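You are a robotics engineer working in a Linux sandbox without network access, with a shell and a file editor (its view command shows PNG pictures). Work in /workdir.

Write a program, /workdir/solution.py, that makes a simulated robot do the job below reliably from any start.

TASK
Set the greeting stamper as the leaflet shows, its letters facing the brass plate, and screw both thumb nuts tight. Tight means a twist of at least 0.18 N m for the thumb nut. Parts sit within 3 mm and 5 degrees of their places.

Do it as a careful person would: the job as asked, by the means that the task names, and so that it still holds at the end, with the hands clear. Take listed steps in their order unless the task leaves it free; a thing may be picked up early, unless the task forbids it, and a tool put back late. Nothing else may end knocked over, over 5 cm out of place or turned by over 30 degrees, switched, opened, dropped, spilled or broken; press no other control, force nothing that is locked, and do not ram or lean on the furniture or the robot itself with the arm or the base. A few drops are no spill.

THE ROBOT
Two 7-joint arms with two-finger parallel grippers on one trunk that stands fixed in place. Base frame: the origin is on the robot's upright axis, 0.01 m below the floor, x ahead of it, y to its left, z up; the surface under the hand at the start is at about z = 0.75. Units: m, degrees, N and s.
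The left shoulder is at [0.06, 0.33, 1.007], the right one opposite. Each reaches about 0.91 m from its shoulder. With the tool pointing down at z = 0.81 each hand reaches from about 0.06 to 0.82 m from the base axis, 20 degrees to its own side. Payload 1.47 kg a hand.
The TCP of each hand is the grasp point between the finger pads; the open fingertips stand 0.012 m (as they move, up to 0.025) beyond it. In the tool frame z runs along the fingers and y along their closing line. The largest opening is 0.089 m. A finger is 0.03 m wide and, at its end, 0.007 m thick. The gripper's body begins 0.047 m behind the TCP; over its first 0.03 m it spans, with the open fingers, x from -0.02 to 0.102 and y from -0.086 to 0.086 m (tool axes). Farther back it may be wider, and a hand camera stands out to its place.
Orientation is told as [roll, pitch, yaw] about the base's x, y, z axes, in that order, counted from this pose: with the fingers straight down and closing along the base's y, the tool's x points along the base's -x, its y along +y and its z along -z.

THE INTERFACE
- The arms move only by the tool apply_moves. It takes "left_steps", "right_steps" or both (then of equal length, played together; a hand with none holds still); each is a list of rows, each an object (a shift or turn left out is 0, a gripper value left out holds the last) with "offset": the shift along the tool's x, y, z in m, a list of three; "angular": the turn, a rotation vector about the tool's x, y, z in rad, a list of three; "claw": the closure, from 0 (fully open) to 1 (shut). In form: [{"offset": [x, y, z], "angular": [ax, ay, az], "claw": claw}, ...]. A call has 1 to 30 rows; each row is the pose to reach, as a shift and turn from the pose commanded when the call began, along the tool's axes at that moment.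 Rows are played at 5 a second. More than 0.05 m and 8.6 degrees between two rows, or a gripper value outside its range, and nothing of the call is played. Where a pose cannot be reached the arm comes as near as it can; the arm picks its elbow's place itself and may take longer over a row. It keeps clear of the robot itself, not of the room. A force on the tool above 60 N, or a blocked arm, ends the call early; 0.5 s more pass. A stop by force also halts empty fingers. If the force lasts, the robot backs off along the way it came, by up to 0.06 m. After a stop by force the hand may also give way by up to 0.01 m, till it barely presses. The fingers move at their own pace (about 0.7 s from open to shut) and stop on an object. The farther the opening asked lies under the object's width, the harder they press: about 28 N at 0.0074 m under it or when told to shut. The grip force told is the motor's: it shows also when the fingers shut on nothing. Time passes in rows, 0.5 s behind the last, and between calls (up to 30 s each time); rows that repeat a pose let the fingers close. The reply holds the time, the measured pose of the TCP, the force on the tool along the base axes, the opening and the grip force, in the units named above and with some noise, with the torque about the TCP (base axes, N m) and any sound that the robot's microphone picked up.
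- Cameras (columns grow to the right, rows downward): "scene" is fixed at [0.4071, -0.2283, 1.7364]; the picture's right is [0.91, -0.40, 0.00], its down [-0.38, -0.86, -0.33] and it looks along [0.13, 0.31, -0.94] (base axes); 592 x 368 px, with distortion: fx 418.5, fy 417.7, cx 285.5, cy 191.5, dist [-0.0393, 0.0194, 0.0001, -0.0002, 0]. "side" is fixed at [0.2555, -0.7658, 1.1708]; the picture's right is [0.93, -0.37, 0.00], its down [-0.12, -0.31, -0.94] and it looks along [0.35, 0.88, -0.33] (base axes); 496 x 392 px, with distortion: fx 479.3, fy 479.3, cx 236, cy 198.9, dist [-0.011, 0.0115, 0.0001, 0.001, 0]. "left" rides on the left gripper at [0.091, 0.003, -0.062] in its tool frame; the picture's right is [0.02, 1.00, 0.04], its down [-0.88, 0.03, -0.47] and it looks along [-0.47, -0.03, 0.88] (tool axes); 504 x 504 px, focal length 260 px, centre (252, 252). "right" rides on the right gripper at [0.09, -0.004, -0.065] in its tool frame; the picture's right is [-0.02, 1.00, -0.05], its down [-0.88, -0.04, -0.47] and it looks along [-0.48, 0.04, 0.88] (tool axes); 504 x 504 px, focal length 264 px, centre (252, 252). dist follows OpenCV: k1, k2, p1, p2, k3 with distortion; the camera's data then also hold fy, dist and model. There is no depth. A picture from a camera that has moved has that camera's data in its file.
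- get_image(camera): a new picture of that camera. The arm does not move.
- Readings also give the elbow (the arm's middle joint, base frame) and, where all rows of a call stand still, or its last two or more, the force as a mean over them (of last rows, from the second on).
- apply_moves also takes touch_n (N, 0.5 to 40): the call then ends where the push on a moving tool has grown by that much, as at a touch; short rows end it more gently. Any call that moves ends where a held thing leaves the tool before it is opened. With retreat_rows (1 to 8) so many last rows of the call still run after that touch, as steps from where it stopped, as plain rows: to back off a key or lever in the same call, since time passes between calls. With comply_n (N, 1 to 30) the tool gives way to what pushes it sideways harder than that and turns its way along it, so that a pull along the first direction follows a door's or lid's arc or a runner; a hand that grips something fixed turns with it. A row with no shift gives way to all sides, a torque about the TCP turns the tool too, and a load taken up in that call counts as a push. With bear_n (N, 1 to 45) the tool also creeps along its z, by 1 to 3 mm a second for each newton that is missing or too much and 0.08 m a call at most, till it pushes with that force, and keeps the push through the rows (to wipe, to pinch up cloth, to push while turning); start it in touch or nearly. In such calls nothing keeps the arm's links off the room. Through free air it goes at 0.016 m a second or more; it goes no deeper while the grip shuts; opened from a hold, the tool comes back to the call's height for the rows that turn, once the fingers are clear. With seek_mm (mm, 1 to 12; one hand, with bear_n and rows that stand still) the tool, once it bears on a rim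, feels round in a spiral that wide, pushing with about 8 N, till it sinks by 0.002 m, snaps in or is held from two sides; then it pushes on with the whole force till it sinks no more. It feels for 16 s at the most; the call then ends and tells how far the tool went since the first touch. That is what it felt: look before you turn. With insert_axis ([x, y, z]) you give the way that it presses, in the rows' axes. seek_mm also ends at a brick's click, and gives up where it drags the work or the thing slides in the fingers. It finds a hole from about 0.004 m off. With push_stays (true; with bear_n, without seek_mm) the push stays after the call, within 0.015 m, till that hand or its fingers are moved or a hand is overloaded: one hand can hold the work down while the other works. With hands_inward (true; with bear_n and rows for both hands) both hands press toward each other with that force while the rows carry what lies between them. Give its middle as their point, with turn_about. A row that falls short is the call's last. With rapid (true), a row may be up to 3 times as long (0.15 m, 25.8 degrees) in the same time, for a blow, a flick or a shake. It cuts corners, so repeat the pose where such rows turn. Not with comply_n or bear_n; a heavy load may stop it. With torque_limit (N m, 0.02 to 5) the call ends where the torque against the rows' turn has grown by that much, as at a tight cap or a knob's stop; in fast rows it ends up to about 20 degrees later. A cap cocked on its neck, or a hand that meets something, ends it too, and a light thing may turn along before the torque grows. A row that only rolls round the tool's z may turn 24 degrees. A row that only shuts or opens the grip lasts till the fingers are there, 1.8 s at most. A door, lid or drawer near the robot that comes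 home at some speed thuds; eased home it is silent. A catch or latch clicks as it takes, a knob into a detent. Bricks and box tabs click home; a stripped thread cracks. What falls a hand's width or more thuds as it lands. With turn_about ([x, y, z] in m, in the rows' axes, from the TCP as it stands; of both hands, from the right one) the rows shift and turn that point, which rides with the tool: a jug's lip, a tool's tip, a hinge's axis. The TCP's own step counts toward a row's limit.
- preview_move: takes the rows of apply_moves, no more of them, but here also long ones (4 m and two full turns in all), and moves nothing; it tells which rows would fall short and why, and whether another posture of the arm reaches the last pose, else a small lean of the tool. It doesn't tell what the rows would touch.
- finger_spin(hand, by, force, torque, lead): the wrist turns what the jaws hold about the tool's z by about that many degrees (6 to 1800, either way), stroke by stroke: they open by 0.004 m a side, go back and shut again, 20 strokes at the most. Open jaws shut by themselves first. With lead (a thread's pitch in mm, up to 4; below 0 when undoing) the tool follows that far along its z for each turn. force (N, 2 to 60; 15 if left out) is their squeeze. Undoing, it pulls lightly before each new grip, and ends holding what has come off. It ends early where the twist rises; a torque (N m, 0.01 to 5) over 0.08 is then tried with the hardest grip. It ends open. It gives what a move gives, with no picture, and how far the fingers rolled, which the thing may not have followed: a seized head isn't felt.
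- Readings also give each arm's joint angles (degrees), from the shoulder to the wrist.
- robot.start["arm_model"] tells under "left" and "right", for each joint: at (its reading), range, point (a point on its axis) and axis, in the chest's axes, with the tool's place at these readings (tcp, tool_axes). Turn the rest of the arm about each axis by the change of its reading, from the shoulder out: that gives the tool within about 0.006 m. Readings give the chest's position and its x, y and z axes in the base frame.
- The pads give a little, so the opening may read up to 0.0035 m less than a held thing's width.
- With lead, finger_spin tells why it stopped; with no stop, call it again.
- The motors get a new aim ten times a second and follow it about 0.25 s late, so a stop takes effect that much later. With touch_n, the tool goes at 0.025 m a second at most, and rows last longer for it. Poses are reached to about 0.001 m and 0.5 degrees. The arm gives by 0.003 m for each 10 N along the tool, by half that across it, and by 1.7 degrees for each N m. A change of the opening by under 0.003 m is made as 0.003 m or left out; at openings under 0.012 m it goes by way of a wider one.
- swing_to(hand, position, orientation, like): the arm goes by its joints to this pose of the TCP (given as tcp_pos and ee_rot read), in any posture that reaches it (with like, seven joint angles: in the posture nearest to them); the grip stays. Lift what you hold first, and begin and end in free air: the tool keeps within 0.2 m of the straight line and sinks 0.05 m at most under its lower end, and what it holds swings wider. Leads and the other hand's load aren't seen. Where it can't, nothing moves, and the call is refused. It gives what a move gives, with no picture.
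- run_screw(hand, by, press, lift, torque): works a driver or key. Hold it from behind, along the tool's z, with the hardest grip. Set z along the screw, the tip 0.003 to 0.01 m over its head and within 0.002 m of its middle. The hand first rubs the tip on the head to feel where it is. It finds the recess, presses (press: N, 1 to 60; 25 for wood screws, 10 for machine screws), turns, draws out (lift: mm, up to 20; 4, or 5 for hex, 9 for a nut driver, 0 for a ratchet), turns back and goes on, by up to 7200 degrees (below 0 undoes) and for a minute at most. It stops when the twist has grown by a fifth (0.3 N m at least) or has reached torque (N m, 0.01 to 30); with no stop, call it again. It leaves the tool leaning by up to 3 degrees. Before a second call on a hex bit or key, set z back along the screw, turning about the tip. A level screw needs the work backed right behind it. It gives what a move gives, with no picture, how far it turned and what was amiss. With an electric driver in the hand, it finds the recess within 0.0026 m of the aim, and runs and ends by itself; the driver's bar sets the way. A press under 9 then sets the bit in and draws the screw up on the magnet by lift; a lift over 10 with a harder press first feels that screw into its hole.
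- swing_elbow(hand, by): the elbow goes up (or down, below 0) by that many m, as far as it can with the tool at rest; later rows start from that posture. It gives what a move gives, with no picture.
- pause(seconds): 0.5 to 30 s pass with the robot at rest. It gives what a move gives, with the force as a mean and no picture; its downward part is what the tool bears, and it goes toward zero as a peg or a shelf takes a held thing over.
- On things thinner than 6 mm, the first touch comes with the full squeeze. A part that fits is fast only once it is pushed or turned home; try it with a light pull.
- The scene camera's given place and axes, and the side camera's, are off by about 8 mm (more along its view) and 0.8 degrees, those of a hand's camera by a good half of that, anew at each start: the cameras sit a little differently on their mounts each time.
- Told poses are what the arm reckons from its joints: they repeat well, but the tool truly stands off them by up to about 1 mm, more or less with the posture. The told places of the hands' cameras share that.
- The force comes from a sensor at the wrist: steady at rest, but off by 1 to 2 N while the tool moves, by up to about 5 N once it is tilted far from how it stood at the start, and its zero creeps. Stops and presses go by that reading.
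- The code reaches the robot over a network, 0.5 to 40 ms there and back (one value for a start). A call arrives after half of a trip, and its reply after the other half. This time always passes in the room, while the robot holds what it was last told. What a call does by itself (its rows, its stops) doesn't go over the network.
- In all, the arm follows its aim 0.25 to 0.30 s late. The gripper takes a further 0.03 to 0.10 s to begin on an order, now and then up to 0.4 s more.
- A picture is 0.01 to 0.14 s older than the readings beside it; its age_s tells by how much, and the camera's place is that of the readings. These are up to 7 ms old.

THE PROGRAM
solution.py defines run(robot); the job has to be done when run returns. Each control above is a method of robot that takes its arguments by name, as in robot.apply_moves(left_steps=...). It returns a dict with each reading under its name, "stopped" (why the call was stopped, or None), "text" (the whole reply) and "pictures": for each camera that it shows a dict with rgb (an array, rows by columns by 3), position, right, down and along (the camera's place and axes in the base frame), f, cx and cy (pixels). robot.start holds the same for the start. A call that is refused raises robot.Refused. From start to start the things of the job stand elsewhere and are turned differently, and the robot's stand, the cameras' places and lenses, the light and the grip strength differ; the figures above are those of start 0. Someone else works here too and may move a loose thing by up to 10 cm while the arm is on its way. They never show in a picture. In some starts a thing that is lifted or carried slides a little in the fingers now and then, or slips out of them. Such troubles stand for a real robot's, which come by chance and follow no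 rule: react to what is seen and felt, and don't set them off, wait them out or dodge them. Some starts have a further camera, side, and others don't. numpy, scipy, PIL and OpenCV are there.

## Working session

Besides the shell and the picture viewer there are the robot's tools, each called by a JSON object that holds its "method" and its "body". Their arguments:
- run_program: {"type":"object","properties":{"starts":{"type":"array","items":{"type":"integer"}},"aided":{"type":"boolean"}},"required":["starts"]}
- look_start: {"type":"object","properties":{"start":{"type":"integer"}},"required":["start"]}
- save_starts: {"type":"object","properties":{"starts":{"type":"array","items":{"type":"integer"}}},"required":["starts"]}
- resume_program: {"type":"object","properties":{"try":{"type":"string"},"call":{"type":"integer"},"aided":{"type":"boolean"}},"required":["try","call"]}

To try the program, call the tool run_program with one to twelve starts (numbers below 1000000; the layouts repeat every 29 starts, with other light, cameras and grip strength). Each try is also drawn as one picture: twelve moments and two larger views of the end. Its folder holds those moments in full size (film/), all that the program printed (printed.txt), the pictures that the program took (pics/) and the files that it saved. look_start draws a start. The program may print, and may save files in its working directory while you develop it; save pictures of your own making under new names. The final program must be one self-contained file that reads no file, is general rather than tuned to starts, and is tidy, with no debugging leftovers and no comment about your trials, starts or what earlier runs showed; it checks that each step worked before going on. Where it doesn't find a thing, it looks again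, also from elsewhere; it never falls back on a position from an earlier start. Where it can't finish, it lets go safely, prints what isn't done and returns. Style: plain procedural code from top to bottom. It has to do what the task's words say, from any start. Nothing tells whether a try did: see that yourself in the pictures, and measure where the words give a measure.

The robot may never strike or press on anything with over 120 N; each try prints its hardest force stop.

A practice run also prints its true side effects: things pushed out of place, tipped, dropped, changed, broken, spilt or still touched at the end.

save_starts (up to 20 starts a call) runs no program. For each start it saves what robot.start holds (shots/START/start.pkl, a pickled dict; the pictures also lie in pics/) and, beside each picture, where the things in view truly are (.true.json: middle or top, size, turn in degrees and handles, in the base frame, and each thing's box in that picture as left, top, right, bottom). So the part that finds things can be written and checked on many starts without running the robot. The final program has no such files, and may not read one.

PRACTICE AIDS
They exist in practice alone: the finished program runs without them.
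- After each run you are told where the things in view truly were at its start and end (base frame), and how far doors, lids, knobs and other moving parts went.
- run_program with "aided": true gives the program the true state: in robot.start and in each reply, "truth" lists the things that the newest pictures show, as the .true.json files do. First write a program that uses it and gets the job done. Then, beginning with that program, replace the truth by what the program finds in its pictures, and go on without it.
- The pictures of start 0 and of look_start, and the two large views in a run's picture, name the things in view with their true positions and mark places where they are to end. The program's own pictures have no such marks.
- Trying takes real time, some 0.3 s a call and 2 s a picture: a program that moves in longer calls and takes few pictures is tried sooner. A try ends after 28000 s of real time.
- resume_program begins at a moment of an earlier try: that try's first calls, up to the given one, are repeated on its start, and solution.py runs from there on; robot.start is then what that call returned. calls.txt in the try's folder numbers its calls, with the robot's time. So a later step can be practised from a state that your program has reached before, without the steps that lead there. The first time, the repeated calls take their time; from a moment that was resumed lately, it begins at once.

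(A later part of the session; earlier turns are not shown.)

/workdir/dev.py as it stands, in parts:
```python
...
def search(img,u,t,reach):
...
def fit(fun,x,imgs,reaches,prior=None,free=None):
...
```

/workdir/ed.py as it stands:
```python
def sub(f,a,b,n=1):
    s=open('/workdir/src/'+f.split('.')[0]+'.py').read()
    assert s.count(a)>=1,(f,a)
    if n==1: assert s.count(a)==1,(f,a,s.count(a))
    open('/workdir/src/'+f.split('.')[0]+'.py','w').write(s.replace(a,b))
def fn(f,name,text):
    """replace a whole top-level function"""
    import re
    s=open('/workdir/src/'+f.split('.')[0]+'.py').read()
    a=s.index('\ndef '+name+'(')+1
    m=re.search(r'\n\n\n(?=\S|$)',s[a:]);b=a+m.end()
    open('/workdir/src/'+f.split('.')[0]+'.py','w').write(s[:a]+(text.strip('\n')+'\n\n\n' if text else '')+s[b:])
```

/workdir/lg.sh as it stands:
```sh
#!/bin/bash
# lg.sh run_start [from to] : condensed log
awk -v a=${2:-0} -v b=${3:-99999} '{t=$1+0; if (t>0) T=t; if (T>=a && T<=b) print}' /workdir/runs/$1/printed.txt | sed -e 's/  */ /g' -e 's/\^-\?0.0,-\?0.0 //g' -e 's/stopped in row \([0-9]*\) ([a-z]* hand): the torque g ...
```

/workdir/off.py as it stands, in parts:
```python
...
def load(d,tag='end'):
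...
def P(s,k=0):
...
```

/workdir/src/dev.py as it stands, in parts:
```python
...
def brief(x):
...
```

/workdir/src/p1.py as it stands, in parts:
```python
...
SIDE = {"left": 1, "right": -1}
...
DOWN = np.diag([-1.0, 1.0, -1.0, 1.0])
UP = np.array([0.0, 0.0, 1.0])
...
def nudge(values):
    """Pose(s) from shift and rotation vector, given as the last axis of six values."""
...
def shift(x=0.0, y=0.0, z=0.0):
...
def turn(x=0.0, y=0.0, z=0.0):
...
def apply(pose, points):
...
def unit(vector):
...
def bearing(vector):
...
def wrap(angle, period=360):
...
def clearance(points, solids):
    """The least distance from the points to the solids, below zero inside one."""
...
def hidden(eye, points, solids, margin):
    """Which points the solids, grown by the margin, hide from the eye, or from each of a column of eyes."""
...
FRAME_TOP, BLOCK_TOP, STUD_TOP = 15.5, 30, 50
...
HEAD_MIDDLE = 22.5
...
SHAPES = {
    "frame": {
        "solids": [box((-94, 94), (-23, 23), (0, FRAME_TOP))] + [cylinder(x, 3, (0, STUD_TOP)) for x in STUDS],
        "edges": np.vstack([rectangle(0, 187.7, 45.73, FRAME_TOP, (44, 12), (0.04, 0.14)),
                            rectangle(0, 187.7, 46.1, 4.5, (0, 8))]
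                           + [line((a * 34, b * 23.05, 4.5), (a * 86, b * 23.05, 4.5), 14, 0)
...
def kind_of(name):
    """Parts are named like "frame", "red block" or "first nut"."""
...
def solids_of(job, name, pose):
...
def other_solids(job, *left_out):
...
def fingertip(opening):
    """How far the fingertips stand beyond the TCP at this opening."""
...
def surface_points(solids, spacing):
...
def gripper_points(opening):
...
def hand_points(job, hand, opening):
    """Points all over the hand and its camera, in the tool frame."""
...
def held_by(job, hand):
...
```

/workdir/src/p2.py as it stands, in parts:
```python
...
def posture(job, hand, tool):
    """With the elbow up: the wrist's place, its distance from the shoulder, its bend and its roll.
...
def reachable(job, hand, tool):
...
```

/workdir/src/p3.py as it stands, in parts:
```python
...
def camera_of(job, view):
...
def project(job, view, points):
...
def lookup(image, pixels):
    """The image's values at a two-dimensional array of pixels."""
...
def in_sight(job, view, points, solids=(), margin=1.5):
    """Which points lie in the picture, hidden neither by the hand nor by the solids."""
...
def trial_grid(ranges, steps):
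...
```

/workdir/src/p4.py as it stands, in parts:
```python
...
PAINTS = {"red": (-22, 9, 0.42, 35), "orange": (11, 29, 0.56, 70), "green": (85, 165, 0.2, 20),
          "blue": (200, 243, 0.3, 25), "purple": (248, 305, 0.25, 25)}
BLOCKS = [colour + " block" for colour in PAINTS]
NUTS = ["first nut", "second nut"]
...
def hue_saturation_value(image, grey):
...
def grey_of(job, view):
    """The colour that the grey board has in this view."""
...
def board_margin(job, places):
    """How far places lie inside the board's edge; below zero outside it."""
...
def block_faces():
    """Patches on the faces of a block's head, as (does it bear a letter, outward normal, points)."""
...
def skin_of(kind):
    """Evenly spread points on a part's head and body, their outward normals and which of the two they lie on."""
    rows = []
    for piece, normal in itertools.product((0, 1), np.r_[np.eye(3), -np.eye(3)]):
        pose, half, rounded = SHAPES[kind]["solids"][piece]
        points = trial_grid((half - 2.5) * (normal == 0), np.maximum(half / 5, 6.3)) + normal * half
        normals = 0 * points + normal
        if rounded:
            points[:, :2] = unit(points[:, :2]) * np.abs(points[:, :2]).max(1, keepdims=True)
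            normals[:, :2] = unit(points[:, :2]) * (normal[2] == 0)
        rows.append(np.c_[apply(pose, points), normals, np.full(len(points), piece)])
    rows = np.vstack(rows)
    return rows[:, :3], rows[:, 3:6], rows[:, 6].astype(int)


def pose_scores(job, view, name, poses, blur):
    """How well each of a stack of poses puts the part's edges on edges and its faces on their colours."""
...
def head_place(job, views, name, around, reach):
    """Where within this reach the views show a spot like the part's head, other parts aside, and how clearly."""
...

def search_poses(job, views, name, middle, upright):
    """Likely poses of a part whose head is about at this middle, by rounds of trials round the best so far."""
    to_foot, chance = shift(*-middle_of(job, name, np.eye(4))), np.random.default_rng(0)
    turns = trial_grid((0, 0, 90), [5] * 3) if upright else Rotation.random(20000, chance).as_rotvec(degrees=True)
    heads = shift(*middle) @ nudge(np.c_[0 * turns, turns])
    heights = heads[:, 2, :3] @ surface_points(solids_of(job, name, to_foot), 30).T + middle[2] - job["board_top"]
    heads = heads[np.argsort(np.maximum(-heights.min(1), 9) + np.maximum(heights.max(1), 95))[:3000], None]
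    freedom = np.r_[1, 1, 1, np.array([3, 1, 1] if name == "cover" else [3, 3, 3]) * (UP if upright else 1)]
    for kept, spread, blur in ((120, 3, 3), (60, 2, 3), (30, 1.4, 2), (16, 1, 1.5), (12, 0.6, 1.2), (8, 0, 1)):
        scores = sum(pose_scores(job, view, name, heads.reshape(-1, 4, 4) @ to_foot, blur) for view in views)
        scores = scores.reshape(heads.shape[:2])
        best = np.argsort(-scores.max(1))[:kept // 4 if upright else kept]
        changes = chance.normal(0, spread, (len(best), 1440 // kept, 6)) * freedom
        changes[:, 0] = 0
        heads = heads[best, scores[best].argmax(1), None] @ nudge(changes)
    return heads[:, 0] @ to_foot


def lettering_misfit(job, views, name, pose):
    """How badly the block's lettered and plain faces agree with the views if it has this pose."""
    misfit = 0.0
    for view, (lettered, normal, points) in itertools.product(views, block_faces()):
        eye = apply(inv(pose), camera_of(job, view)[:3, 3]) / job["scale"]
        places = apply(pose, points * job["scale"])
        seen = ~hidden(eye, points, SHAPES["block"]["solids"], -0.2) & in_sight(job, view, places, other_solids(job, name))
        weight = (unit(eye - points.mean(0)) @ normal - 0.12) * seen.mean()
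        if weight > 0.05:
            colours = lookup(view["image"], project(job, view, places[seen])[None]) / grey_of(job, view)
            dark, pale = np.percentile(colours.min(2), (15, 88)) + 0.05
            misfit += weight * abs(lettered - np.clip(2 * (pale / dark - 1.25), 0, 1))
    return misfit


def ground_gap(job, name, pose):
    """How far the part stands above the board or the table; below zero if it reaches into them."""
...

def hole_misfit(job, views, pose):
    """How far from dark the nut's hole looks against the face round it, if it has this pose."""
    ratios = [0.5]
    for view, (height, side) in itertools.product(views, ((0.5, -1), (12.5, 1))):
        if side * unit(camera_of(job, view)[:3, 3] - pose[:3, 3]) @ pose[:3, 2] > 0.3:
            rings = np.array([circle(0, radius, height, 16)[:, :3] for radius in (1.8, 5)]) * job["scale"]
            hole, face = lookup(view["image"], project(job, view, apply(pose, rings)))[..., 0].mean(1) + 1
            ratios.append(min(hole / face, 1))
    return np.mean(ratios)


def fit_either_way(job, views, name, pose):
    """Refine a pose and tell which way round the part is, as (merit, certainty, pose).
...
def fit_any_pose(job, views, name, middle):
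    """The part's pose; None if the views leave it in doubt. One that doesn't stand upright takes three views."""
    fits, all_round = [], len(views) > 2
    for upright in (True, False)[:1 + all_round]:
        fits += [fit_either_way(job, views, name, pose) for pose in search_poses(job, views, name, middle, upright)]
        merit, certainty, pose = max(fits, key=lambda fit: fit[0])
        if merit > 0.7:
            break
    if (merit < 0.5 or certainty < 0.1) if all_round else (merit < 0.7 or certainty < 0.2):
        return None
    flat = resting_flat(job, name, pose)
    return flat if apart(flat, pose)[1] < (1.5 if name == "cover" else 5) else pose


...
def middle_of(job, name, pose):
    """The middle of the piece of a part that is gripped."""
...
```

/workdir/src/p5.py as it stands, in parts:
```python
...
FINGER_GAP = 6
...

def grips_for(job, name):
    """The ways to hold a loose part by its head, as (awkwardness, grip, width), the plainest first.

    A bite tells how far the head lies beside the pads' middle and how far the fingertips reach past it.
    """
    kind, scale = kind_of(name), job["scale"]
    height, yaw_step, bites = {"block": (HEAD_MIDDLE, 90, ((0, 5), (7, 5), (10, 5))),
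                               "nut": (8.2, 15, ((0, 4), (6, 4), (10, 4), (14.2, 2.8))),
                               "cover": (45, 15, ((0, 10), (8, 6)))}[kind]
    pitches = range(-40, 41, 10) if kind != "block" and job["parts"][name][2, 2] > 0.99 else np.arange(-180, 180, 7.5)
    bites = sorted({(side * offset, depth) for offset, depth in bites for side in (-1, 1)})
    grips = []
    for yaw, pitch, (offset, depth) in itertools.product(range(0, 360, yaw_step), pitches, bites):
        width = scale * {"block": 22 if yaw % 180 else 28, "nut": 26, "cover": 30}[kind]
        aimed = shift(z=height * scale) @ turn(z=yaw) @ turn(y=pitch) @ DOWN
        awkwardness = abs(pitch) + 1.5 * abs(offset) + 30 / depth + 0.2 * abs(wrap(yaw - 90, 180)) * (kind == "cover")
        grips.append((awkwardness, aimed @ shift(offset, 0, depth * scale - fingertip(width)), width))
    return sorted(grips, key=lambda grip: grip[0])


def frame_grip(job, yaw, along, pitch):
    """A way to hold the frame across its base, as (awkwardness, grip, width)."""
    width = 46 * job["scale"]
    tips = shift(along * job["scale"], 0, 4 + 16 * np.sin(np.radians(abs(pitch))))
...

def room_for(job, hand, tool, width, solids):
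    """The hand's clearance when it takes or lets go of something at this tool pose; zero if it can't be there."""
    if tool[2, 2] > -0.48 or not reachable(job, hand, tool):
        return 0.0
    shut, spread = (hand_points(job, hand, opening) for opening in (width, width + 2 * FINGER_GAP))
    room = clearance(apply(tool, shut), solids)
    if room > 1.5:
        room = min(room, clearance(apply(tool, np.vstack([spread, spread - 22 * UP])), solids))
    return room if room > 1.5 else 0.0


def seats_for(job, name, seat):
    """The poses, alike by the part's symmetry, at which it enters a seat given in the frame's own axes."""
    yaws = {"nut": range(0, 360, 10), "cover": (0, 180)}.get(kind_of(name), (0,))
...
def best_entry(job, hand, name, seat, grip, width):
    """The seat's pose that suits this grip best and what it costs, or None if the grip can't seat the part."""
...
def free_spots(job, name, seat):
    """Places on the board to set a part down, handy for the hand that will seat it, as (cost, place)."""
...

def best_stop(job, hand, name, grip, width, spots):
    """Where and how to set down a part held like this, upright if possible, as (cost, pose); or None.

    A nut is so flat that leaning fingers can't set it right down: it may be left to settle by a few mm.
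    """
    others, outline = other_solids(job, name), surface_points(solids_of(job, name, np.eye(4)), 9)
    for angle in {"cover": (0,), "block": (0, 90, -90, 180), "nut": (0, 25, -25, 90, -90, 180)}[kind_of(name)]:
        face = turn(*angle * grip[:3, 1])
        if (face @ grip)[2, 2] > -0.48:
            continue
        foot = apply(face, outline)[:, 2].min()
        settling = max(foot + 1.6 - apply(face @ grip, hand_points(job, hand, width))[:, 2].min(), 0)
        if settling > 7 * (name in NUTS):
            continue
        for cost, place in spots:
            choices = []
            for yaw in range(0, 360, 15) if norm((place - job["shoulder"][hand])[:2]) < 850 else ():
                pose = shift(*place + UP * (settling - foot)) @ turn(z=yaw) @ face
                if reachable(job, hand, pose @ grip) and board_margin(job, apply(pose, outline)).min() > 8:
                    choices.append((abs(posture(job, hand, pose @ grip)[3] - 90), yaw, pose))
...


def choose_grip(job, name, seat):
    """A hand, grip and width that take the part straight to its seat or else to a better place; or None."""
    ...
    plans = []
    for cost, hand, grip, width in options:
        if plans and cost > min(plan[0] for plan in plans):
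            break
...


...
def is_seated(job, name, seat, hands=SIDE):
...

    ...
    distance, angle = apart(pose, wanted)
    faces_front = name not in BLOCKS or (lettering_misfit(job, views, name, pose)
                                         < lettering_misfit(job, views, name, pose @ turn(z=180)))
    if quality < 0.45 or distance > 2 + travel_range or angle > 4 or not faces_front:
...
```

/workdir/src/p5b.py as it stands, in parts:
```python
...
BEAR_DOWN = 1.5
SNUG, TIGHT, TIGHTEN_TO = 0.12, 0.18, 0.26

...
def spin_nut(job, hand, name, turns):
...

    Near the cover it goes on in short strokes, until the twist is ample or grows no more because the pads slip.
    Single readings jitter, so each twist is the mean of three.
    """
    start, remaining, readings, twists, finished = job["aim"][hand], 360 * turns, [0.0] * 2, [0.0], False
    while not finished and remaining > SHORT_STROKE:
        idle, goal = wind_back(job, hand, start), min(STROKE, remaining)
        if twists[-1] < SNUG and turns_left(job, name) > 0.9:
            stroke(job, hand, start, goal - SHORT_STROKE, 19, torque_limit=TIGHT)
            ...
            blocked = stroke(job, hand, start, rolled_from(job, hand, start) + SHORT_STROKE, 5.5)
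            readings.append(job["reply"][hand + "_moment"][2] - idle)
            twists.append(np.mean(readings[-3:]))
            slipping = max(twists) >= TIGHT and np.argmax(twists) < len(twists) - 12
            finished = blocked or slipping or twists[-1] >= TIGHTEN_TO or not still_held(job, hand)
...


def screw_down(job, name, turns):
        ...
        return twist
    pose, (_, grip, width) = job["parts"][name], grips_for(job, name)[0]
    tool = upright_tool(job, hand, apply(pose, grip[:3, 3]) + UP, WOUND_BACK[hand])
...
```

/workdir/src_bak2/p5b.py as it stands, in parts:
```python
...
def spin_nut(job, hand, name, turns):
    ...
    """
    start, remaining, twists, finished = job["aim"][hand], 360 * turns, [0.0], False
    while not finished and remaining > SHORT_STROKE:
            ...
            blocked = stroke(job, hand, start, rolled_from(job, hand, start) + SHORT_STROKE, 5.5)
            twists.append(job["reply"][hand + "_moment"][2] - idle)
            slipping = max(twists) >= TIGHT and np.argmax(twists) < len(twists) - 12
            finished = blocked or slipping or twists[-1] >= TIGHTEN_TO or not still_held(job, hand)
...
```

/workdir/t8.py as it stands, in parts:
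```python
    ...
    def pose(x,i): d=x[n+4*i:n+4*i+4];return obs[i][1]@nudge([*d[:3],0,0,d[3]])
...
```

```bash
cd /workdir; export W=135; ./lg.sh 022_start0 537 572 | grep -v "locate\|fit_any"; echo; ./lg.sh 022_start3 585 641| grep -v "locate\|fit_any"; echo; ./lg.sh 023_start26 556 680 | grep -v "locate\|fit_any"
```

```text
 537 fit_part (view60 view61) green block -> (<589.0 117.7 756.0 ^0.5,-0.7 y134.8> 0.93) 
 537 examine green block <588.2 118.0 754.2 ^0.1,-0.1 y135.1> -> True <588.7 117.5 756.0 y134.8>
 537 is_seated green block <0.0 0.0 1.4 y0.0> -> False 
 537 choose_grip green block -> (left <0.0 0.0 43.0 v-0.0,0.0 y0.0> 29.61) 
 542 fit_part (view62) green block -> (<588.4 117.2 756.0 y135.9> 0.90) 
 547 creep left <588.4 117.2 799.0 v-0.0,-0.0 y135.9> -> 0.68 <588.1 117.7 798.6 v-0.0,0.0 y135.7>[0.0, 0.1, 0.9]
 548 pick left green block -> True (green block <0.3 -0.0 43.4 v-0.0,0.0 y0.0>) w29.5
 549 insert left -> False 
 555 creep left <588.2 118.1 807.9 v-0.0,0.0 y75.0> -> 0.92 <588.0 118.5 807.1 v0.2,0.0 y75.1>[0.1, 0.1, 0.3]
 558 creep left <588.2 118.1 796.9 v-0.0,0.0 y75.0> -> 2.63 <588.0 118.3 799.5 v0.2,-0.1 y75.1>[0.6, 0.2, 0.7]
 564 set_aside left -> None 
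 572 fit_part (view63 view64) green block -> (<588.2 117.8 755.8 ^0.5,-0.5 y75.2> 0.89) 
 572 examine green block <588.0 118.1 756.1 ^0.2,-0.1 y75.1> -> True <588.0 117.6 755.8 y75.2>
 572 is_seated green block <0.0 0.0 1.4 y0.0> -> False 
 572 choose_grip green block -> (left <7.0 -0.0 43.0 v-0.0,0.0 y180.0> 29.61) 

 585 fit_part (view68 view69) orange block -> (<602.8 4.4 737.2 ^0.2,-0.1 y-59.5> 0.76) 
 585 examine orange block <602.6 5.0 736.3 ^0.1,-0.3 y-59.7> -> True <602.8 4.3 737.2 y-59.5>
 585 is_seated orange block <23.7 0.0 1.3 y0.0> -> False 
 585 choose_grip orange block -> (left <7.0 0.0 41.8 v-0.0,0.0 y0.0> 27.62) 
 595 fit_part (view70) orange block -> (<603.2 4.3 737.3 y-59.7> 0.87) 
 600 creep left <606.8 -1.7 779.1 v-0.0,-0.0 y-59.7> -> 0.40 <606.8 -1.5 778.8 v0.1,-0.0 y-59.4>[0.7, 1.1, 0.1]
 601 pick left orange block -> True (orange block <6.9 -0.1 41.5 v-0.0,0.0 y0.0>) w27.6
 613 fit_part (view71) orange block -> (<705.9 137.2 807.5 ^-0.2,0.1 y62.6> 0.87) 
 613 fit_part (view71) orange block -> (<705.5 136.6 808.3 ^-0.0,0.1 y62.6> 0.87) 
 613 check_hold -> True <6.8 -0.1 41.5 v-0.0,0.0 y0.0> w27.6
 613 fit_part (view71) frame -> (<694.6 116.9 737.8 y62.2> 0.90) 
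 617 fit_part (view72) orange block -> (<705.3 137.5 758.8 ^-0.1,0.1 y62.1> 0.74) 
 617 fit_part (view72) orange block -> (<705.4 137.6 759.6 ^1.5,-0.7 y62.1> 0.92) 
 617 check_hold -> True <6.9 -0.1 40.7 v0.0,-1.8 y0.0> w27.6
 617 fit_part (view72) frame -> (<694.6 116.9 737.9 y62.3> 0.92) 
 617 insert left -> False 
 623 creep left <647.9 177.7 786.8 v-1.8,0.5 y75.0> -> 0.46 <647.6 177.7 786.5 v-1.5,0.4 y74.9>[0.6, 1.1, -0.1]
 625 creep left <647.9 177.7 775.8 v-1.8,0.5 y75.0> -> 2.63 <648.2 177.9 778.4 v-1.6,0.3 y74.9>[0.7, 1.1, 0.0]
 631 set_aside left -> None 
 640 fit_part (view73 view74) orange block -> (<646.2 169.9 737.5 ^1.5,-0.3 y75.0> 0.89) 
 640 examine orange block <646.2 170.1 737.9 ^0.2,-0.2 y75.0> -> True <646.1 169.4 737.5 y75.0>
 640 is_seated orange block <23.7 0.0 1.3 y0.0> -> False 
 640 choose_grip orange block -> (left <7.0 0.0 41.8 v-0.0,0.0 y0.0> 27.62) 

 556 fit_part (view65) frame -> (<638.4 137.1 741.0 y-54.5> 0.76) 
 556 fit_part (view65) blue block -> (<651.5 118.5 742.5 ^0.4,-0.6 y-54.7> 0.95) 
 556 is_seated blue block <22.7 0.0 1.2 y0.0> -> True 
 556 fit_in blue block -> True [9s] 
CHECKPOINT orange 555.7
 556 is_seated orange block <45.4 0.0 1.2 y0.0> -> False 
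 556 choose_grip orange block -> (left <7.0 0.0 41.2 v-0.0,0.0 y0.0> 26.51) 
 561 fit_part (view66) orange block -> (<528.7 317.3 740.4 y95.9> 0.88) 
 566 creep left <528.0 324.3 781.6 v0.0,0.0 y95.9> -> 0.89 <527.8 324.4 780.7 v-0.1,-0.1 y96.0>[0.6, 0.3, 0.2]
 568 pick left orange block -> True (orange block <7.0 0.1 41.5 v-0.0,0.0 y0.0>) w26.4
 578 fit_part (view67) orange block -> (<665.4 100.0 810.6 ^0.1,-0.0 y-54.6> 0.66) 
 578 fit_part (view67) orange block -> (<666.1 99.0 810.2 ^-1.5,-1.1 y-54.6> 0.81) 
 578 check_hold -> True <5.4 0.1 42.0 v0.0,-2.0 y-0.0> w26.4
 578 fit_part (view67) frame -> (<638.5 137.3 740.8 y-54.5> 0.76) 
 582 fit_part (view68) orange block -> (<664.9 100.7 761.0 ^0.0,-0.1 y-54.6> 0.72) 
 582 fit_part (view68) orange block -> (<664.2 101.7 761.8 ^0.6,0.4 y-54.6> 0.73) 
 582 check_hold -> True <5.4 0.1 42.0 v0.1,-2.0 y-0.0> w26.4
 582 fit_part (view68) frame -> (<637.3 139.7 741.1 y-54.5> 0.76) 
 586 creep left <667.5 97.0 782.6 v1.6,1.1 y-54.6> -> 15.56 <667.6 96.3 798.1 v1.7,0.9 y-54.6>[0.6, 0.7, 1.2]
 589 fit_part (view69) orange block -> (<663.5 103.2 760.8 ^0.0,-0.1 y-54.6> 0.70) 
 589 fit_part (view69) orange block -> (<662.9 104.0 761.5 ^0.4,0.3 y-54.6> 0.69) 
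 589 check_hold -> True <5.4 0.1 41.9 v0.1,-1.9 y-0.0> w26.4
 589 fit_part (view69) frame -> (<637.7 138.7 740.4 y-54.3> 0.74) 
 593 creep left <668.1 96.2 781.8 v1.6,1.1 y-54.3> -> 16.10 <668.7 95.6 797.9 v1.7,1.0 y-54.1>[0.5, 0.6, 0.8]
 596 fit_part (view70) orange block -> (<663.8 101.8 761.1 y-54.1> 0.70) 
 596 fit_part (view70) orange block -> (<654.2 115.2 762.2 ^21.5,15.5 y-54.1> 0.38) 
 596 check_hold -> True <5.5 0.1 41.9 v0.1,-1.9 y0.0> w26.4
 596 fit_part (view70) frame -> (<638.0 138.2 740.4 y-54.4> 0.69) 
 600 creep left <667.8 96.4 781.9 v1.6,1.1 y-54.4> -> 16.11 <668.5 95.6 798.0 v1.7,1.0 y-54.1>[0.8, 0.5, 1.1]
 603 fit_part (view71) orange block -> (<664.0 101.7 760.6 ^0.1,0.0 y-54.7> 0.68) 
 603 fit_part (view71) orange block -> (<657.6 110.7 767.4 ^10.9,7.7 y-54.6> 0.61) 
 603 check_hold -> True <5.4 0.1 41.9 v0.1,-1.9 y0.0> w26.4
 603 fit_part (view71) frame -> (<637.3 139.6 740.6 y-54.3> 0.73) 
 607 creep left <668.3 96.3 782.0 v1.6,1.1 y-54.2> -> 15.82 <669.4 95.6 797.8 v1.7,1.0 y-54.1>[1.2, 0.9, 0.9]
 610 fit_part (view72) orange block -> (<663.8 102.8 761.5 ^0.1,-0.0 y-54.2> 0.70) 
 610 fit_part (view72) orange block -> (<657.2 111.9 768.6 ^10.9,7.9 y-54.2> 0.67) 
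 610 check_hold -> True <5.5 0.1 41.9 v0.1,-1.9 y0.0> w26.4
 610 fit_part (view72) frame -> (<637.3 139.5 740.8 y-54.4> 0.70) 
 615 creep left <668.4 97.4 782.2 v1.6,1.1 y-54.4> -> 15.78 <669.0 97.3 798.0 v1.7,0.9 y-54.6>[0.6, 1.0, 0.8]
 618 fit_part (view73) orange block -> (<663.1 103.7 761.4 y-54.7> 0.71) 
 618 fit_part (view73) orange block -> (<656.8 112.6 768.1 ^10.8,7.6 y-54.7> 0.66) 
 618 check_hold -> True <5.5 0.1 41.9 v0.1,-1.9 y0.0> w26.4
 618 fit_part (view73) frame -> (<637.9 138.5 740.5 y-54.3> 0.77) 
 622 creep left <667.5 95.3 782.0 v1.6,1.1 y-54.2> -> 16.06 <668.1 94.8 798.0 v1.7,1.1 y-54.1>[-0.1, 0.4, 1.0]
 622 insert left -> False 
 634 creep left <590.9 95.4 790.7 v-1.8,0.6 y75.0> -> 0.31 <591.0 95.6 790.5 v-2.0,0.6 y74.9>[0.3, 0.1, 0.1]
 637 creep left <590.9 95.4 779.7 v-1.8,0.6 y75.0> -> 2.97 <591.2 95.3 782.7 v-2.0,0.6 y74.9>[0.6, 0.4, 0.4]
 643 set_aside left -> None 
 653 fit_part (view74 view75) orange block -> (<588.7 86.5 740.6 ^1.6,0.3 y75.7> 0.81) 
 653 fit_part (view74 view75) orange block -> (<588.7 86.5 740.6 ^1.6,0.3 y-104.2> 0.81) 
 653 examine orange block <589.2 88.6 741.0 ^-0.2,0.1 y74.9> -> True <588.8 85.9 740.6 y75.7>
 653 is_seated orange block <45.4 0.0 1.2 y0.0> -> False 
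 653 choose_grip orange block -> (left <7.0 -0.0 41.2 v-0.0,0.0 y180.0> 26.51) 
 659 fit_part (view76) orange block -> (<588.7 86.0 740.6 y75.1> 0.93) 
 665 creep left <590.5 92.8 781.8 v-0.0,0.0 y-104.9> -> 0.23 <590.6 92.7 781.6 v-0.0,0.0 y-104.7>[0.7, 0.5, 0.0]
 666 pick left orange block -> True (orange block <-6.8 -0.1 41.2 v-0.0,0.0 y180.0>) w26.4
 674 fit_part (view77) orange block -> (<664.7 101.6 810.7 y-54.2> 0.85) 
 674 fit_part (view77) orange block -> (<660.0 108.0 820.5 ^3.1,2.2 y-54.2> 0.52) 
 674 check_hold -> True <-7.1 -0.1 41.2 v0.0,0.0 y-180.0> w26.4
 674 fit_part (view77) frame -> (<638.9 137.3 740.9 y-54.4> 0.83) 
 677 fit_part (view78) orange block -> (<665.3 100.2 762.2 ^0.0,-0.1 y-54.7> 0.42) 
 677 fit_part (view78) orange block -> (<663.8 102.3 767.8 ^-3.8,-2.8 y-54.7> 0.34) 
 677 check_hold -> False <-7.1 -0.1 41.2 v0.0,0.0 y-180.0> w26.4
 677 insert left -> False 
```

```bash
cd /workdir && cp -r src src_bak3 && python - <<'EOF'
from ed import *
# ---- perception of blocks
sub('p4','''    rows = np.vstack(rows)
    return rows[:, :3]''','''    rows = np.vstack(rows)
    if kind == "block":
        rows = rows[rows[:, 2] > 3]  # Below this is the rubber, red on all blocks.
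    return rows[:, :3]''')
sub('p4','''    turns = trial_grid((0, 0, 90), [5] * 3) if upright else Rotation.random(20000, chance).as_rotvec(degrees=True)
    heads = shift(*middle) @ nudge(np.c_[0 * turns, turns])
''','''    if upright:
        heads = shift(*middle) @ [turn(z=yaw) @ turn(x=flip) for yaw in range(0, 180, 5) for flip in (0, 180)]
    else:
        turns = Rotation.random(20000, chance).as_rotvec(degrees=True)
        heads = shift(*middle) @ nudge(np.c_[0 * turns, turns])
''')
sub('p4','kept // 4 if upright','kept // 3 if upright')
sub('p4','''    """Likely poses of a part whose head is about at this middle, by rounds of trials round the best so far."""''',
'''    """Likely poses of a part whose head is about at this middle, by rounds of trials round the best so far.

    With `upright`, only poses on its foot or on its head are tried.
    """''')
fn('p4','lettering_misfit','''def lettering_misfit(job, views, name, pose):
    """How badly the block's lettered and plain faces and their paint agree with the views if it has this pose."""
    misfit, (low, high, _, _) = 0.0, PAINTS[name.split()[0]]
    for view, (lettered, normal, points) in itertools.product(views, block_faces()):
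        eye, places = apply(inv(pose), camera_of(job, view)[:3, 3]) / job["scale"], apply(pose, points * job["scale"])
        seen = in_sight(job, view, places, other_solids(job, name))
        seen &= ~hidden(eye, points, SHAPES["block"]["solids"], -0.2)
        weight = (unit(eye - points.mean(0)) @ normal - 0.12) * seen.mean()
        if weight > 0.05:
            colours = lookup(view["image"], project(job, view, places[seen])[None])
            dark, pale = np.percentile((colours / grey_of(job, view)).min(2), (15, 88)) + 0.05
            hue, saturation, _ = hue_saturation_value(colours, grey_of(job, view))
            strange = np.mean((saturation > 0.3) & ((hue < low - 4) | (hue > high + 4)))
            misfit += weight * (abs(lettered - np.clip(2 * (pale / dark - 1.25), 0, 1)) + 2 * strange)
    return misfit
''')
sub('p4','''        merit, certainty, pose = max(fits, key=lambda fit: fit[0])
        if merit > 0.7:
            break
''','''        merit, certainty, pose = max(fits, key=lambda fit: fit[0] - sinking_misfit(job, name, fit[2]))
        merit -= sinking_misfit(job, name, pose)
        if merit > 0.7:
            break
''')
sub('p4','''def hole_misfit(''','''def sinking_misfit(job, name, pose):
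    return 0.03 * max(-3 - ground_gap(job, name, pose), 0)


def hole_misfit(''')
EOF
cat > t17.py <<'EOF'
from off import *
job,V=load('runs/029_start15','red');job['held']={};name='red block'
for ns in ((48,49),(48,49,50),(53,54,55),(57,58,59),(61,62,63)):
    vs=[V[n] for n in ns];h,c=head_place(job,vs,name,np.array([590,50,760.]),44);t=time.process_time()
    p=fit_any_pose(job,vs,name,h);print(ns,h,c,brief(p),p is not None and brief(fit_either_way(job,vs,name,p)),brief(fit_either_way(job,vs,name,P('<588.6 50.2 727.3 ^-0.0,0.0 y5.9>'))),time.process_time()-t)
for r in '022_start0 022_start3 023_start1 023_start12 023_start15 023_start22 023_start26 023_start27 029_start1 029_start15'.split():
    job,V=load('runs/'+r);job['held']={};job['parts']={};o=[]
    L=open(f'runs/{r}/printed.txt').read().split('\n')
    for a,b in zip(L,L[1:]):
        m=re.search(r'fit_part \(view(\d+)\) (\w+ block) -> \((<.*>)',a)
        if m and 'is_seated' in b: o.append(m[2][:2]+' %.2f/%.2f'%tuple(lettering_misfit(job,[V[int(m[1])]],m[2],P(m[3])@turn(z=y)) for y in (0,180)))
    print(r,*o)
EOF
python t17.py
```

```text
(48, 49) [587.8   50.   756.36] 0.21474289894104004 None False (0.28 0.05 <588.4 50.9 727.5 ^1.8,0.1 y5.2>) 0.39855652399999997
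(48, 49, 50) [587.8   50.   756.36] 0.20280593261122704 <588.3 50.2 770.6 v-0.0,-0.0 y5.2> (0.54 0.53 <588.2 50.7 770.6 v-1.3,-0.3 y5.2>) (0.33 0.39 <588.4 50.9 727.5 ^2.0,0.2 y5.4>) 3.816288374
(53, 54, 55) [585.6   50.   756.36] 0.2123139649629593 None False (0.46 0.04 <586.6 49.7 729.4 ^2.6,0.2 y5.4>) 4.002137872999999
(57, 58, 59) [585.6   50.   751.36] 0.20256346836686134 <586.3 49.5 767.2 v-0.0,-0.0 y5.1> (0.81 0.53 <586.3 49.5 767.2 v-0.1,-0.0 y5.1>) (0.32 0.33 <588.0 50.7 727.5 ^-1.4,-0.7 y6.8>) 0.6572431979999998
(61, 62, 63) [585.6   50.   751.36] 0.20328740403056145 <586.4 49.5 766.9 v0.0,-0.0 y4.9> (0.84 0.48 <586.4 49.6 766.9 v-0.2,0.1 y4.9>) (0.36 0.29 <588.4 49.8 727.0 ^-3.1,-3.8 y7.0>) 0.6759652270000007
022_start0 re 0.00/0.37 pu 0.00/0.37 gr 0.00/0.37 or 0.00/0.37 bl 0.00/0.37
022_start3 re 0.00/0.35 pu 0.00/0.35 gr 0.00/0.35 or 0.00/0.34 bl 0.00/0.34
023_start1 re 0.00/0.48 pu 0.00/0.34 gr 0.00/0.35 or 0.00/0.33 bl 0.18/0.51
023_start12 re 0.08/0.44 pu 0.00/0.35 gr 0.00/0.36 bl 0.00/0.36 or 0.00/0.35
023_start15 re 0.00/0.37 or 0.00/0.36 gr 0.00/0.33 bl 0.00/0.35 pu 0.00/0.34
023_start22 re 0.01/0.34 or 0.00/0.32 gr 0.00/0.32 bl 0.00/0.32 pu 0.00/0.32
023_start26 re 0.00/0.37 pu 0.00/0.37 gr 0.00/0.39 bl 0.00/0.37 or 0.00/0.38
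023_start27 re 0.02/0.28 bl 0.01/0.27 gr 0.02/0.29 or 0.00/0.28 pu 0.01/0.29
029_start1 re 0.00/0.48 pu 0.00/0.34 gr 0.00/0.35 or 0.00/0.33 bl 0.19/0.50
029_start15 re 0.77/1.14 or 0.00/0.36
```

```bash
cd /workdir && python - <<'EOF'
from ed import *
fn('p4','search_poses','''def search_poses(job, views, name, middle, upright):
    """Likely poses of a part whose head is about at this middle, by rounds of trials round the best so far.

    With `upright`, only poses on its foot or on its head are tried.
    """
    to_foot, chance = shift(*-middle_of(job, name, np.eye(4))), np.random.default_rng(0)
    outline = surface_points(solids_of(job, name, to_foot), 30)
    if upright:
        heads = np.array([shift(*middle[:2], height) @ turn(z=yaw) @ face for face in (np.eye(4), DOWN)
                          for height in (middle[2], job["board_top"] - apply(face, outline)[:, 2].min())
                          for yaw in range(0, 180, 5)])[:, None]
    else:
        turns = Rotation.random(20000, chance).as_rotvec(degrees=True)
        heads = shift(*middle) @ nudge(np.c_[0 * turns, turns])
        heights = heads[:, 2, :3] @ outline.T + middle[2] - job["board_top"]
        heads = heads[np.argsort(np.maximum(-heights.min(1), 9) + np.maximum(heights.max(1), 95))[:3000], None]
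    freedom = np.r_[1, 1, 1, np.array([3, 1, 1] if name == "cover" else [3, 3, 3]) * (UP if upright else 1)]
    for kept, spread, blur in ((120, 3, 3), (60, 2, 3), (30, 1.4, 2), (16, 1, 1.5), (12, 0.6, 1.2), (8, 0, 1)):
        scores = sum(pose_scores(job, view, name, heads.reshape(-1, 4, 4) @ to_foot, blur) for view in views)
        scores = scores.reshape(heads.shape[:2])
        best = np.argsort(-scores.max(1))[:kept // 2 if upright else kept]
        changes = chance.normal(0, spread, (len(best), 1440 // kept, 6)) * freedom
        changes[:, 0] = 0
        heads = heads[best, scores[best].argmax(1), None] @ nudge(changes)
    return heads[:, 0] @ to_foot
''')
# ---- grips
fn('p5','grips_for','''def grips_for(job, name):
    """The ways to hold a loose part, as (awkwardness, grip, width), the plainest first.

    It is taken across its head or, if small and tumbled, end to end.
    A bite tells how far its middle lies beside the pads' middle and how far the fingertips reach past it.
    """
    kind, scale, upright = kind_of(name), job["scale"], job["parts"][name][2, 2] > 0.99
    height, length, yaw_step, bites = {"block": (HEAD_MIDDLE, BLOCK_TOP, 90, ((0, 5), (7, 5), (10, 5), (10, 1))),
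                                       "nut": (8.2, 13, 15, ((0, 4), (6, 4), (10, 4), (14.2, 2.8))),
                                       "cover": (45, 0, 15, ((0, 10), (8, 6)))}[kind]
    holds = [(0.2 * abs(wrap(yaw - 90, 180)) * (kind == "cover"), shift(z=height * scale) @ turn(z=yaw),
              {"block": 22 if yaw % 180 else 28, "nut": 26, "cover": 30}[kind]) for yaw in range(0, 360, yaw_step)]
    if length and not upright:
        holds += [(30, shift(z=length * scale / 2) @ turn(x=angle), length) for angle in (-90, 90)]
    pitches = range(-60, 61, 10) if upright and kind != "block" else np.arange(-180, 180, 7.5)
    bites = sorted({(side * offset, depth) for offset, depth in bites for side in (-1, 1)})
    grips, body = [], solids_of(job, name, np.eye(4))[1:2]
    for (cost, hold, width), pitch, (offset, depth) in itertools.product(holds, pitches, bites):
        grip = hold @ turn(y=pitch) @ DOWN @ shift(offset, 0, depth * scale - fingertip(width * scale))
        if kind != "cover" or clearance(apply(grip, gripper_points(width + 2 * FINGER_GAP)), body) > 3:
            grips.append((cost + abs(pitch) + 1.5 * abs(offset) + 30 / depth, grip, width * scale))
    return sorted(grips, key=lambda grip: grip[0])
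''')
fn('p5','room_for','''def room_for(job, hand, tool, width, solids):
    """The hand's clearance when it takes or lets go of something at this tool pose; zero if it can't be there.

    More is asked of a plan than of a hand that already holds the part.
    """
    if tool[2, 2] > -0.48 or not reachable(job, hand, tool):
        return 0.0
    shut, spread = (hand_points(job, hand, opening) for opening in (width, width + 2 * FINGER_GAP))
    room, least = clearance(apply(tool, shut), solids), 0.2 if hand in job["held"] else 1.5
    if room > least:
        room = min(room, clearance(apply(tool, np.vstack([spread, spread - 22 * UP])), solids))
    return room if room > least else 0.0
''')
fn('p5','best_stop','''def resting_faces(job, hand, name, grip, width):
    """Yield the ways to set down a part held like this, the most upright first, as (cost, pose over the origin).

    Leaning fingers may leave it a little tilted and, a flat nut, a few mm short of the board, to settle by itself.
    """
    outline = surface_points(solids_of(job, name, np.eye(4)), 9)
    tilts = {"block": (0, 12, 90, 115, 180), "nut": (0, 25, 90, 180),
             "cover": (0, 20, 90) if abs(grip[0, 1]) > 0.99 else (0,)}[kind_of(name)]
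    axes = np.eye(3)[:2] if abs(grip[2, 1]) > 0.5 else [unit(grip[:3, 1] * [1, 1, 0])]
    for angle, axis in itertools.product(sorted({side * tilt for tilt in tilts for side in (-1, 1)}, key=abs), axes):
        face = turn(*angle * axis)
        tool, foot = face @ grip, apply(face, outline)[:, 2].min()
        settling = max(foot + 1.6 - apply(tool, hand_points(job, hand, width))[:, 2].min(), 0)
        if tool[2, 2] < -0.48 and abs(tool[2, 1]) < 0.2 and settling <= 6 * (name in NUTS) + 2 * (hand in job["held"]):
            yield 500 * (1 - face[2, 2]) + 10 * settling, shift(z=settling - foot) @ face


def can_be_righted(job, pose):
    """Can a hand lean far enough over the head of a part that lies like this to stand it up?"""
    tool = shift(*pose[:3, 3] + 20 * UP) @ turn(z=bearing(pose[:3, 2])) @ shift(40) @ turn(y=60) @ DOWN
    return pose[2, 2] > 0.5 or any(
        room_for(job, hand, tool, 30, other_solids(job, held_by(job, "left"), held_by(job, "right"))) for hand in SIDE)


def best_stop(job, hand, name, grip, width, spots):
    """Where and how to set down a part held like this, upright if possible, as (cost, pose); or None."""
    others, outline = other_solids(job, name), surface_points(solids_of(job, name, np.eye(4)), 9)
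    spots = [spot for spot in spots if norm((spot[1] - job["shoulder"][hand])[:2]) < 850]
    for (face_cost, face), (cost, place) in itertools.product(resting_faces(job, hand, name, grip, width), spots):
        poses = [pose for pose in shift(*place) @ nudge(trial_grid((0, 0, 0, 0, 0, 172.5), [15] * 6)) @ face
                 if reachable(job, hand, pose @ grip) and board_margin(job, apply(pose, outline)).min() > 8]
        poses.sort(key=lambda pose: (not can_be_righted(job, pose, others), abs(posture(job, hand, pose @ grip)[3] - 90)))
        for pose in poses:
            if (clearance(apply(pose, outline), others) > 28 and room_for(job, hand, pose @ grip, width, others) > 10
                    and room_for(job, hand, pose @ grip, width, job["furniture"])):
                return cost + face_cost + 100 * (not can_be_righted(job, pose, others)), pose
    return None
''')
fn('p5','can_be_righted','''def can_be_righted(job, pose, solids):
    """Can a hand lean far enough over the head of a part that lies like this to stand it up?"""
    tool = shift(*pose[:3, 3] + 20 * UP) @ turn(z=bearing(pose[:3, 2])) @ shift(40) @ turn(y=60) @ DOWN
    return pose[2, 2] > 0.5 or any(room_for(job, hand, tool, 30, solids) for hand in SIDE)
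''')
sub('p5','''[pose for pose in shift(*place) @ nudge(trial_grid((0, 0, 0, 0, 0, 172.5), [15] * 6)) @ face
''','''[pose for pose in shift(*place) @ yaws @ face
''')
sub('p5','''    spots = [spot for spot in spots if norm(''','''    yaws = np.array([turn(z=yaw) for yaw in range(0, 360, 15)])
    spots = [spot for spot in spots if norm(''')
sub('p5','''def choose_grip(job, name, seat):''','''def choose_grip(job, name, seat, straight=True):''')
sub('p5','''    for cost, hand, grip, width in options:
        if plans and cost''','''    for cost, hand, grip, width in options if straight else ():
        if plans and cost''')
sub('p5','''    faces_front = name not in BLOCKS or (lettering_misfit(job, views, name, pose)
                                         < lettering_misfit(job, views, name, pose @ turn(z=180)))''','''    faces_front = name not in BLOCKS or (lettering_misfit(job, views, name, pose)
                                         < min(lettering_misfit(job, views, name, pose @ turn(z=180)), 0.5))''')
# ---- twist: single readings
sub('p5b','''    Single readings jitter, so each twist is the mean of three.
''','')
sub('p5b','start, remaining, readings, twists, finished = job["aim"][hand], 360 * turns, [0.0] * 2, [0.0], False','start, remaining, twists, finished = job["aim"][hand], 360 * turns, [0.0], False')
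sub('p5b','''            readings.append(job["reply"][hand + "_moment"][2] - idle)
            twists.append(np.mean(readings[-3:]))
''','''            twists.append(job["reply"][hand + "_moment"][2] - idle)
''')
sub('p5b','len(twists) - 12','len(twists) - 20')
sub('p5b','if twists[-1] < SNUG','if max(twists[-5:]) < SNUG')
sub('p5b','150, 15','150, 14');sub('p5b','0.18, 0.26','0.18, 0.28')
EOF
python t17.py | head -5; cat > t18.py <<'EOF'
from off import *
def chain(job,name,seat):
    for k in range(6):
        t=time.process_time();plan=choose_grip(job,name,seat)
        print('  ',brief(job['parts'][name]),brief(plan),'%.0fs'%(time.process_time()-t))
        if not plan or best_entry(job,plan[0],name,seat,*plan[1:]): break
        p=best_stop(job,plan[0],name,*plan[1:],free_spots(job,name,seat))[1]
        a=p[:3,2];want=UP if a[2]>.6 else -UP if a[2]<-.7 else unit(a*[1,1,0])
        m=middle_of(job,name,p);p=shift(*m)@turn(*unit(np.cross(a,want))*np.degrees(np.arccos(np.clip(a@want,-1,1))))@shift(*-m)@p
        job['parts'][name]=shift(z=-ground_gap(job,name,p))@p
if __name__=='__main__':
    job,V=load('runs/029_start15');job['held']={};job['tried']={};s=job['scale']
    chain(job,'green block',shift(0,0,1.3*s));print()
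    job,V=load('runs/029_start15','red');job['held']={};job['tried']={}
    chain(job,'red block',shift(-48*s,0,1.3*s));print()
    job['parts']['red block']=P('<586.3 49.5 767.2 v-0.0,-0.0 y5.1>')
    chain(job,'red block',shift(-48*s,0,1.3*s));print()
    job,V=load('runs/023_start15','cover');job['held']={};job['tried']={}
    for yaw in (0,90,180,270):
        job['parts']['cover']=shift(680,100,job['board_top']+14*s)@turn(z=yaw)@turn(x=89)
        chain(job,'cover',shift(0,0,31.8*s));print()
EOF
python t18.py
```

```text
(48, 49) [587.8   50.   756.36] 0.21474289894104004 None False (0.28 0.05 <588.4 50.9 727.5 ^1.8,0.1 y5.2>) 0.576050479
(48, 49, 50) [587.8   50.   756.36] 0.20280593261122704 <588.4 50.3 767.0 v0.0,0.0 y5.4> (0.83 0.50 <588.4 50.4 767.0 v-0.3,0.0 y5.4>) (0.33 0.39 <588.4 50.9 727.5 ^2.0,0.2 y5.4>) 0.8931345479999999
(53, 54, 55) [585.6   50.   756.36] 0.2123139649629593 None False (0.46 0.04 <586.6 49.7 729.4 ^2.6,0.2 y5.4>) 4.215762489
(57, 58, 59) [585.6   50.   751.36] 0.20256346836686134 <586.3 49.5 767.2 v0.0,0.0 y5.1> (0.80 0.53 <586.3 49.5 767.2 v-0.1,-0.0 y5.1>) (0.32 0.33 <588.0 50.7 727.5 ^-1.4,-0.7 y6.8>) 0.8520350639999998
(61, 62, 63) [585.6   50.   751.36] 0.20328740403056145 <586.4 49.5 766.9 v0.0,-0.0 y4.9> (0.84 0.48 <586.4 49.6 766.9 v-0.2,0.1 y4.9>) (0.36 0.29 <588.4 49.8 727.0 ^-3.1,-3.8 y7.0>) 0.83891049
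   <508.4 -75.3 748.2 ^-0.3,-90.0 y-0.2> (right <22.1 -1.2 14.2 ^-45.0,-77.9 y-120.0> 28.48) 7s
   <522.6 -57.7 748.6 ^-86.9,23.3 y-105.0> (left <18.6 -0.0 33.6 v0.0,30.0 y180.0> 26.58) 2s
   <522.6 -57.7 738.4 ^-0.0,0.0 y45.0> (right <7.0 -0.0 41.2 v-0.0,0.0 y180.0> 26.58) 2s

   <451.1 -269.4 742.0 ^40.8,-80.2 y27.0> (right <19.9 -0.0 21.4 ^-0.0,-90.0 y180.0> 26.58) 3s
   <541.4 -19.0 748.6 ^45.0,-77.9 y30.0> (left <21.1 -0.0 28.3 v0.0,45.0 y180.0> 26.58) 2s
   <524.9 -53.9 738.4 ^0.0,-0.0 y-120.0> (right <0.0 0.0 41.2 v-0.0,0.0 y0.0> 26.58) 3s

   <586.3 49.5 767.2 v-0.0,0.0 y5.1> (right <15.5 -0.0 0.9 ^-0.0,-60.0 y180.0> 26.58) 9s
   <542.4 -17.2 748.6 ^77.9,-45.0 y60.0> (right <21.1 -0.0 28.3 v0.0,45.0 y180.0> 26.58) 2s
   <537.5 -16.7 738.4 ^0.0,0.0 y-30.0> (right <0.0 0.0 41.2 v-0.0,0.0 y0.0> 26.58) 3s

   <680.0 100.0 750.7 ^89.0,0.0 y0.0> (right <0.0 16.3 55.2 v-30.0,0.0 y-90.0> 28.62) 1s
   <521.1 -116.4 737.4 ^-0.0,0.0 y-90.0> (right <0.0 0.0 57.9 v-0.0,0.0 y-90.0> 28.62) 6s

   <680.0 100.0 750.7 ^0.0,89.0 y90.0> (left <0.0 16.1 30.3 ^75.0,-0.0 y-90.0> 28.62) 2s
   <540.7 -38.5 751.7 ^-45.0,-77.9 y-120.0> (right <0.0 16.3 55.2 v-30.0,0.0 y-90.0> 28.62) 2s
   <521.1 -116.4 737.4 ^-0.0,0.0 y-90.0> (right <0.0 0.0 57.9 v-0.0,0.0 y-90.0> 28.62) 6s

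   <680.0 100.0 750.7 ^-89.0,0.0 y180.0> (left <0.0 16.3 55.2 v-30.0,0.0 y-90.0> 28.62) 1s

   <680.0 100.0 750.7 ^-0.0,-89.0 y-90.0> (right <0.0 16.3 55.2 v-30.0,0.0 y-90.0> 28.62) 1s
   <521.1 -116.4 737.4 ^-0.0,0.0 y-90.0> (right <0.0 0.0 57.9 v-0.0,0.0 y-90.0> 28.62) 5s
```

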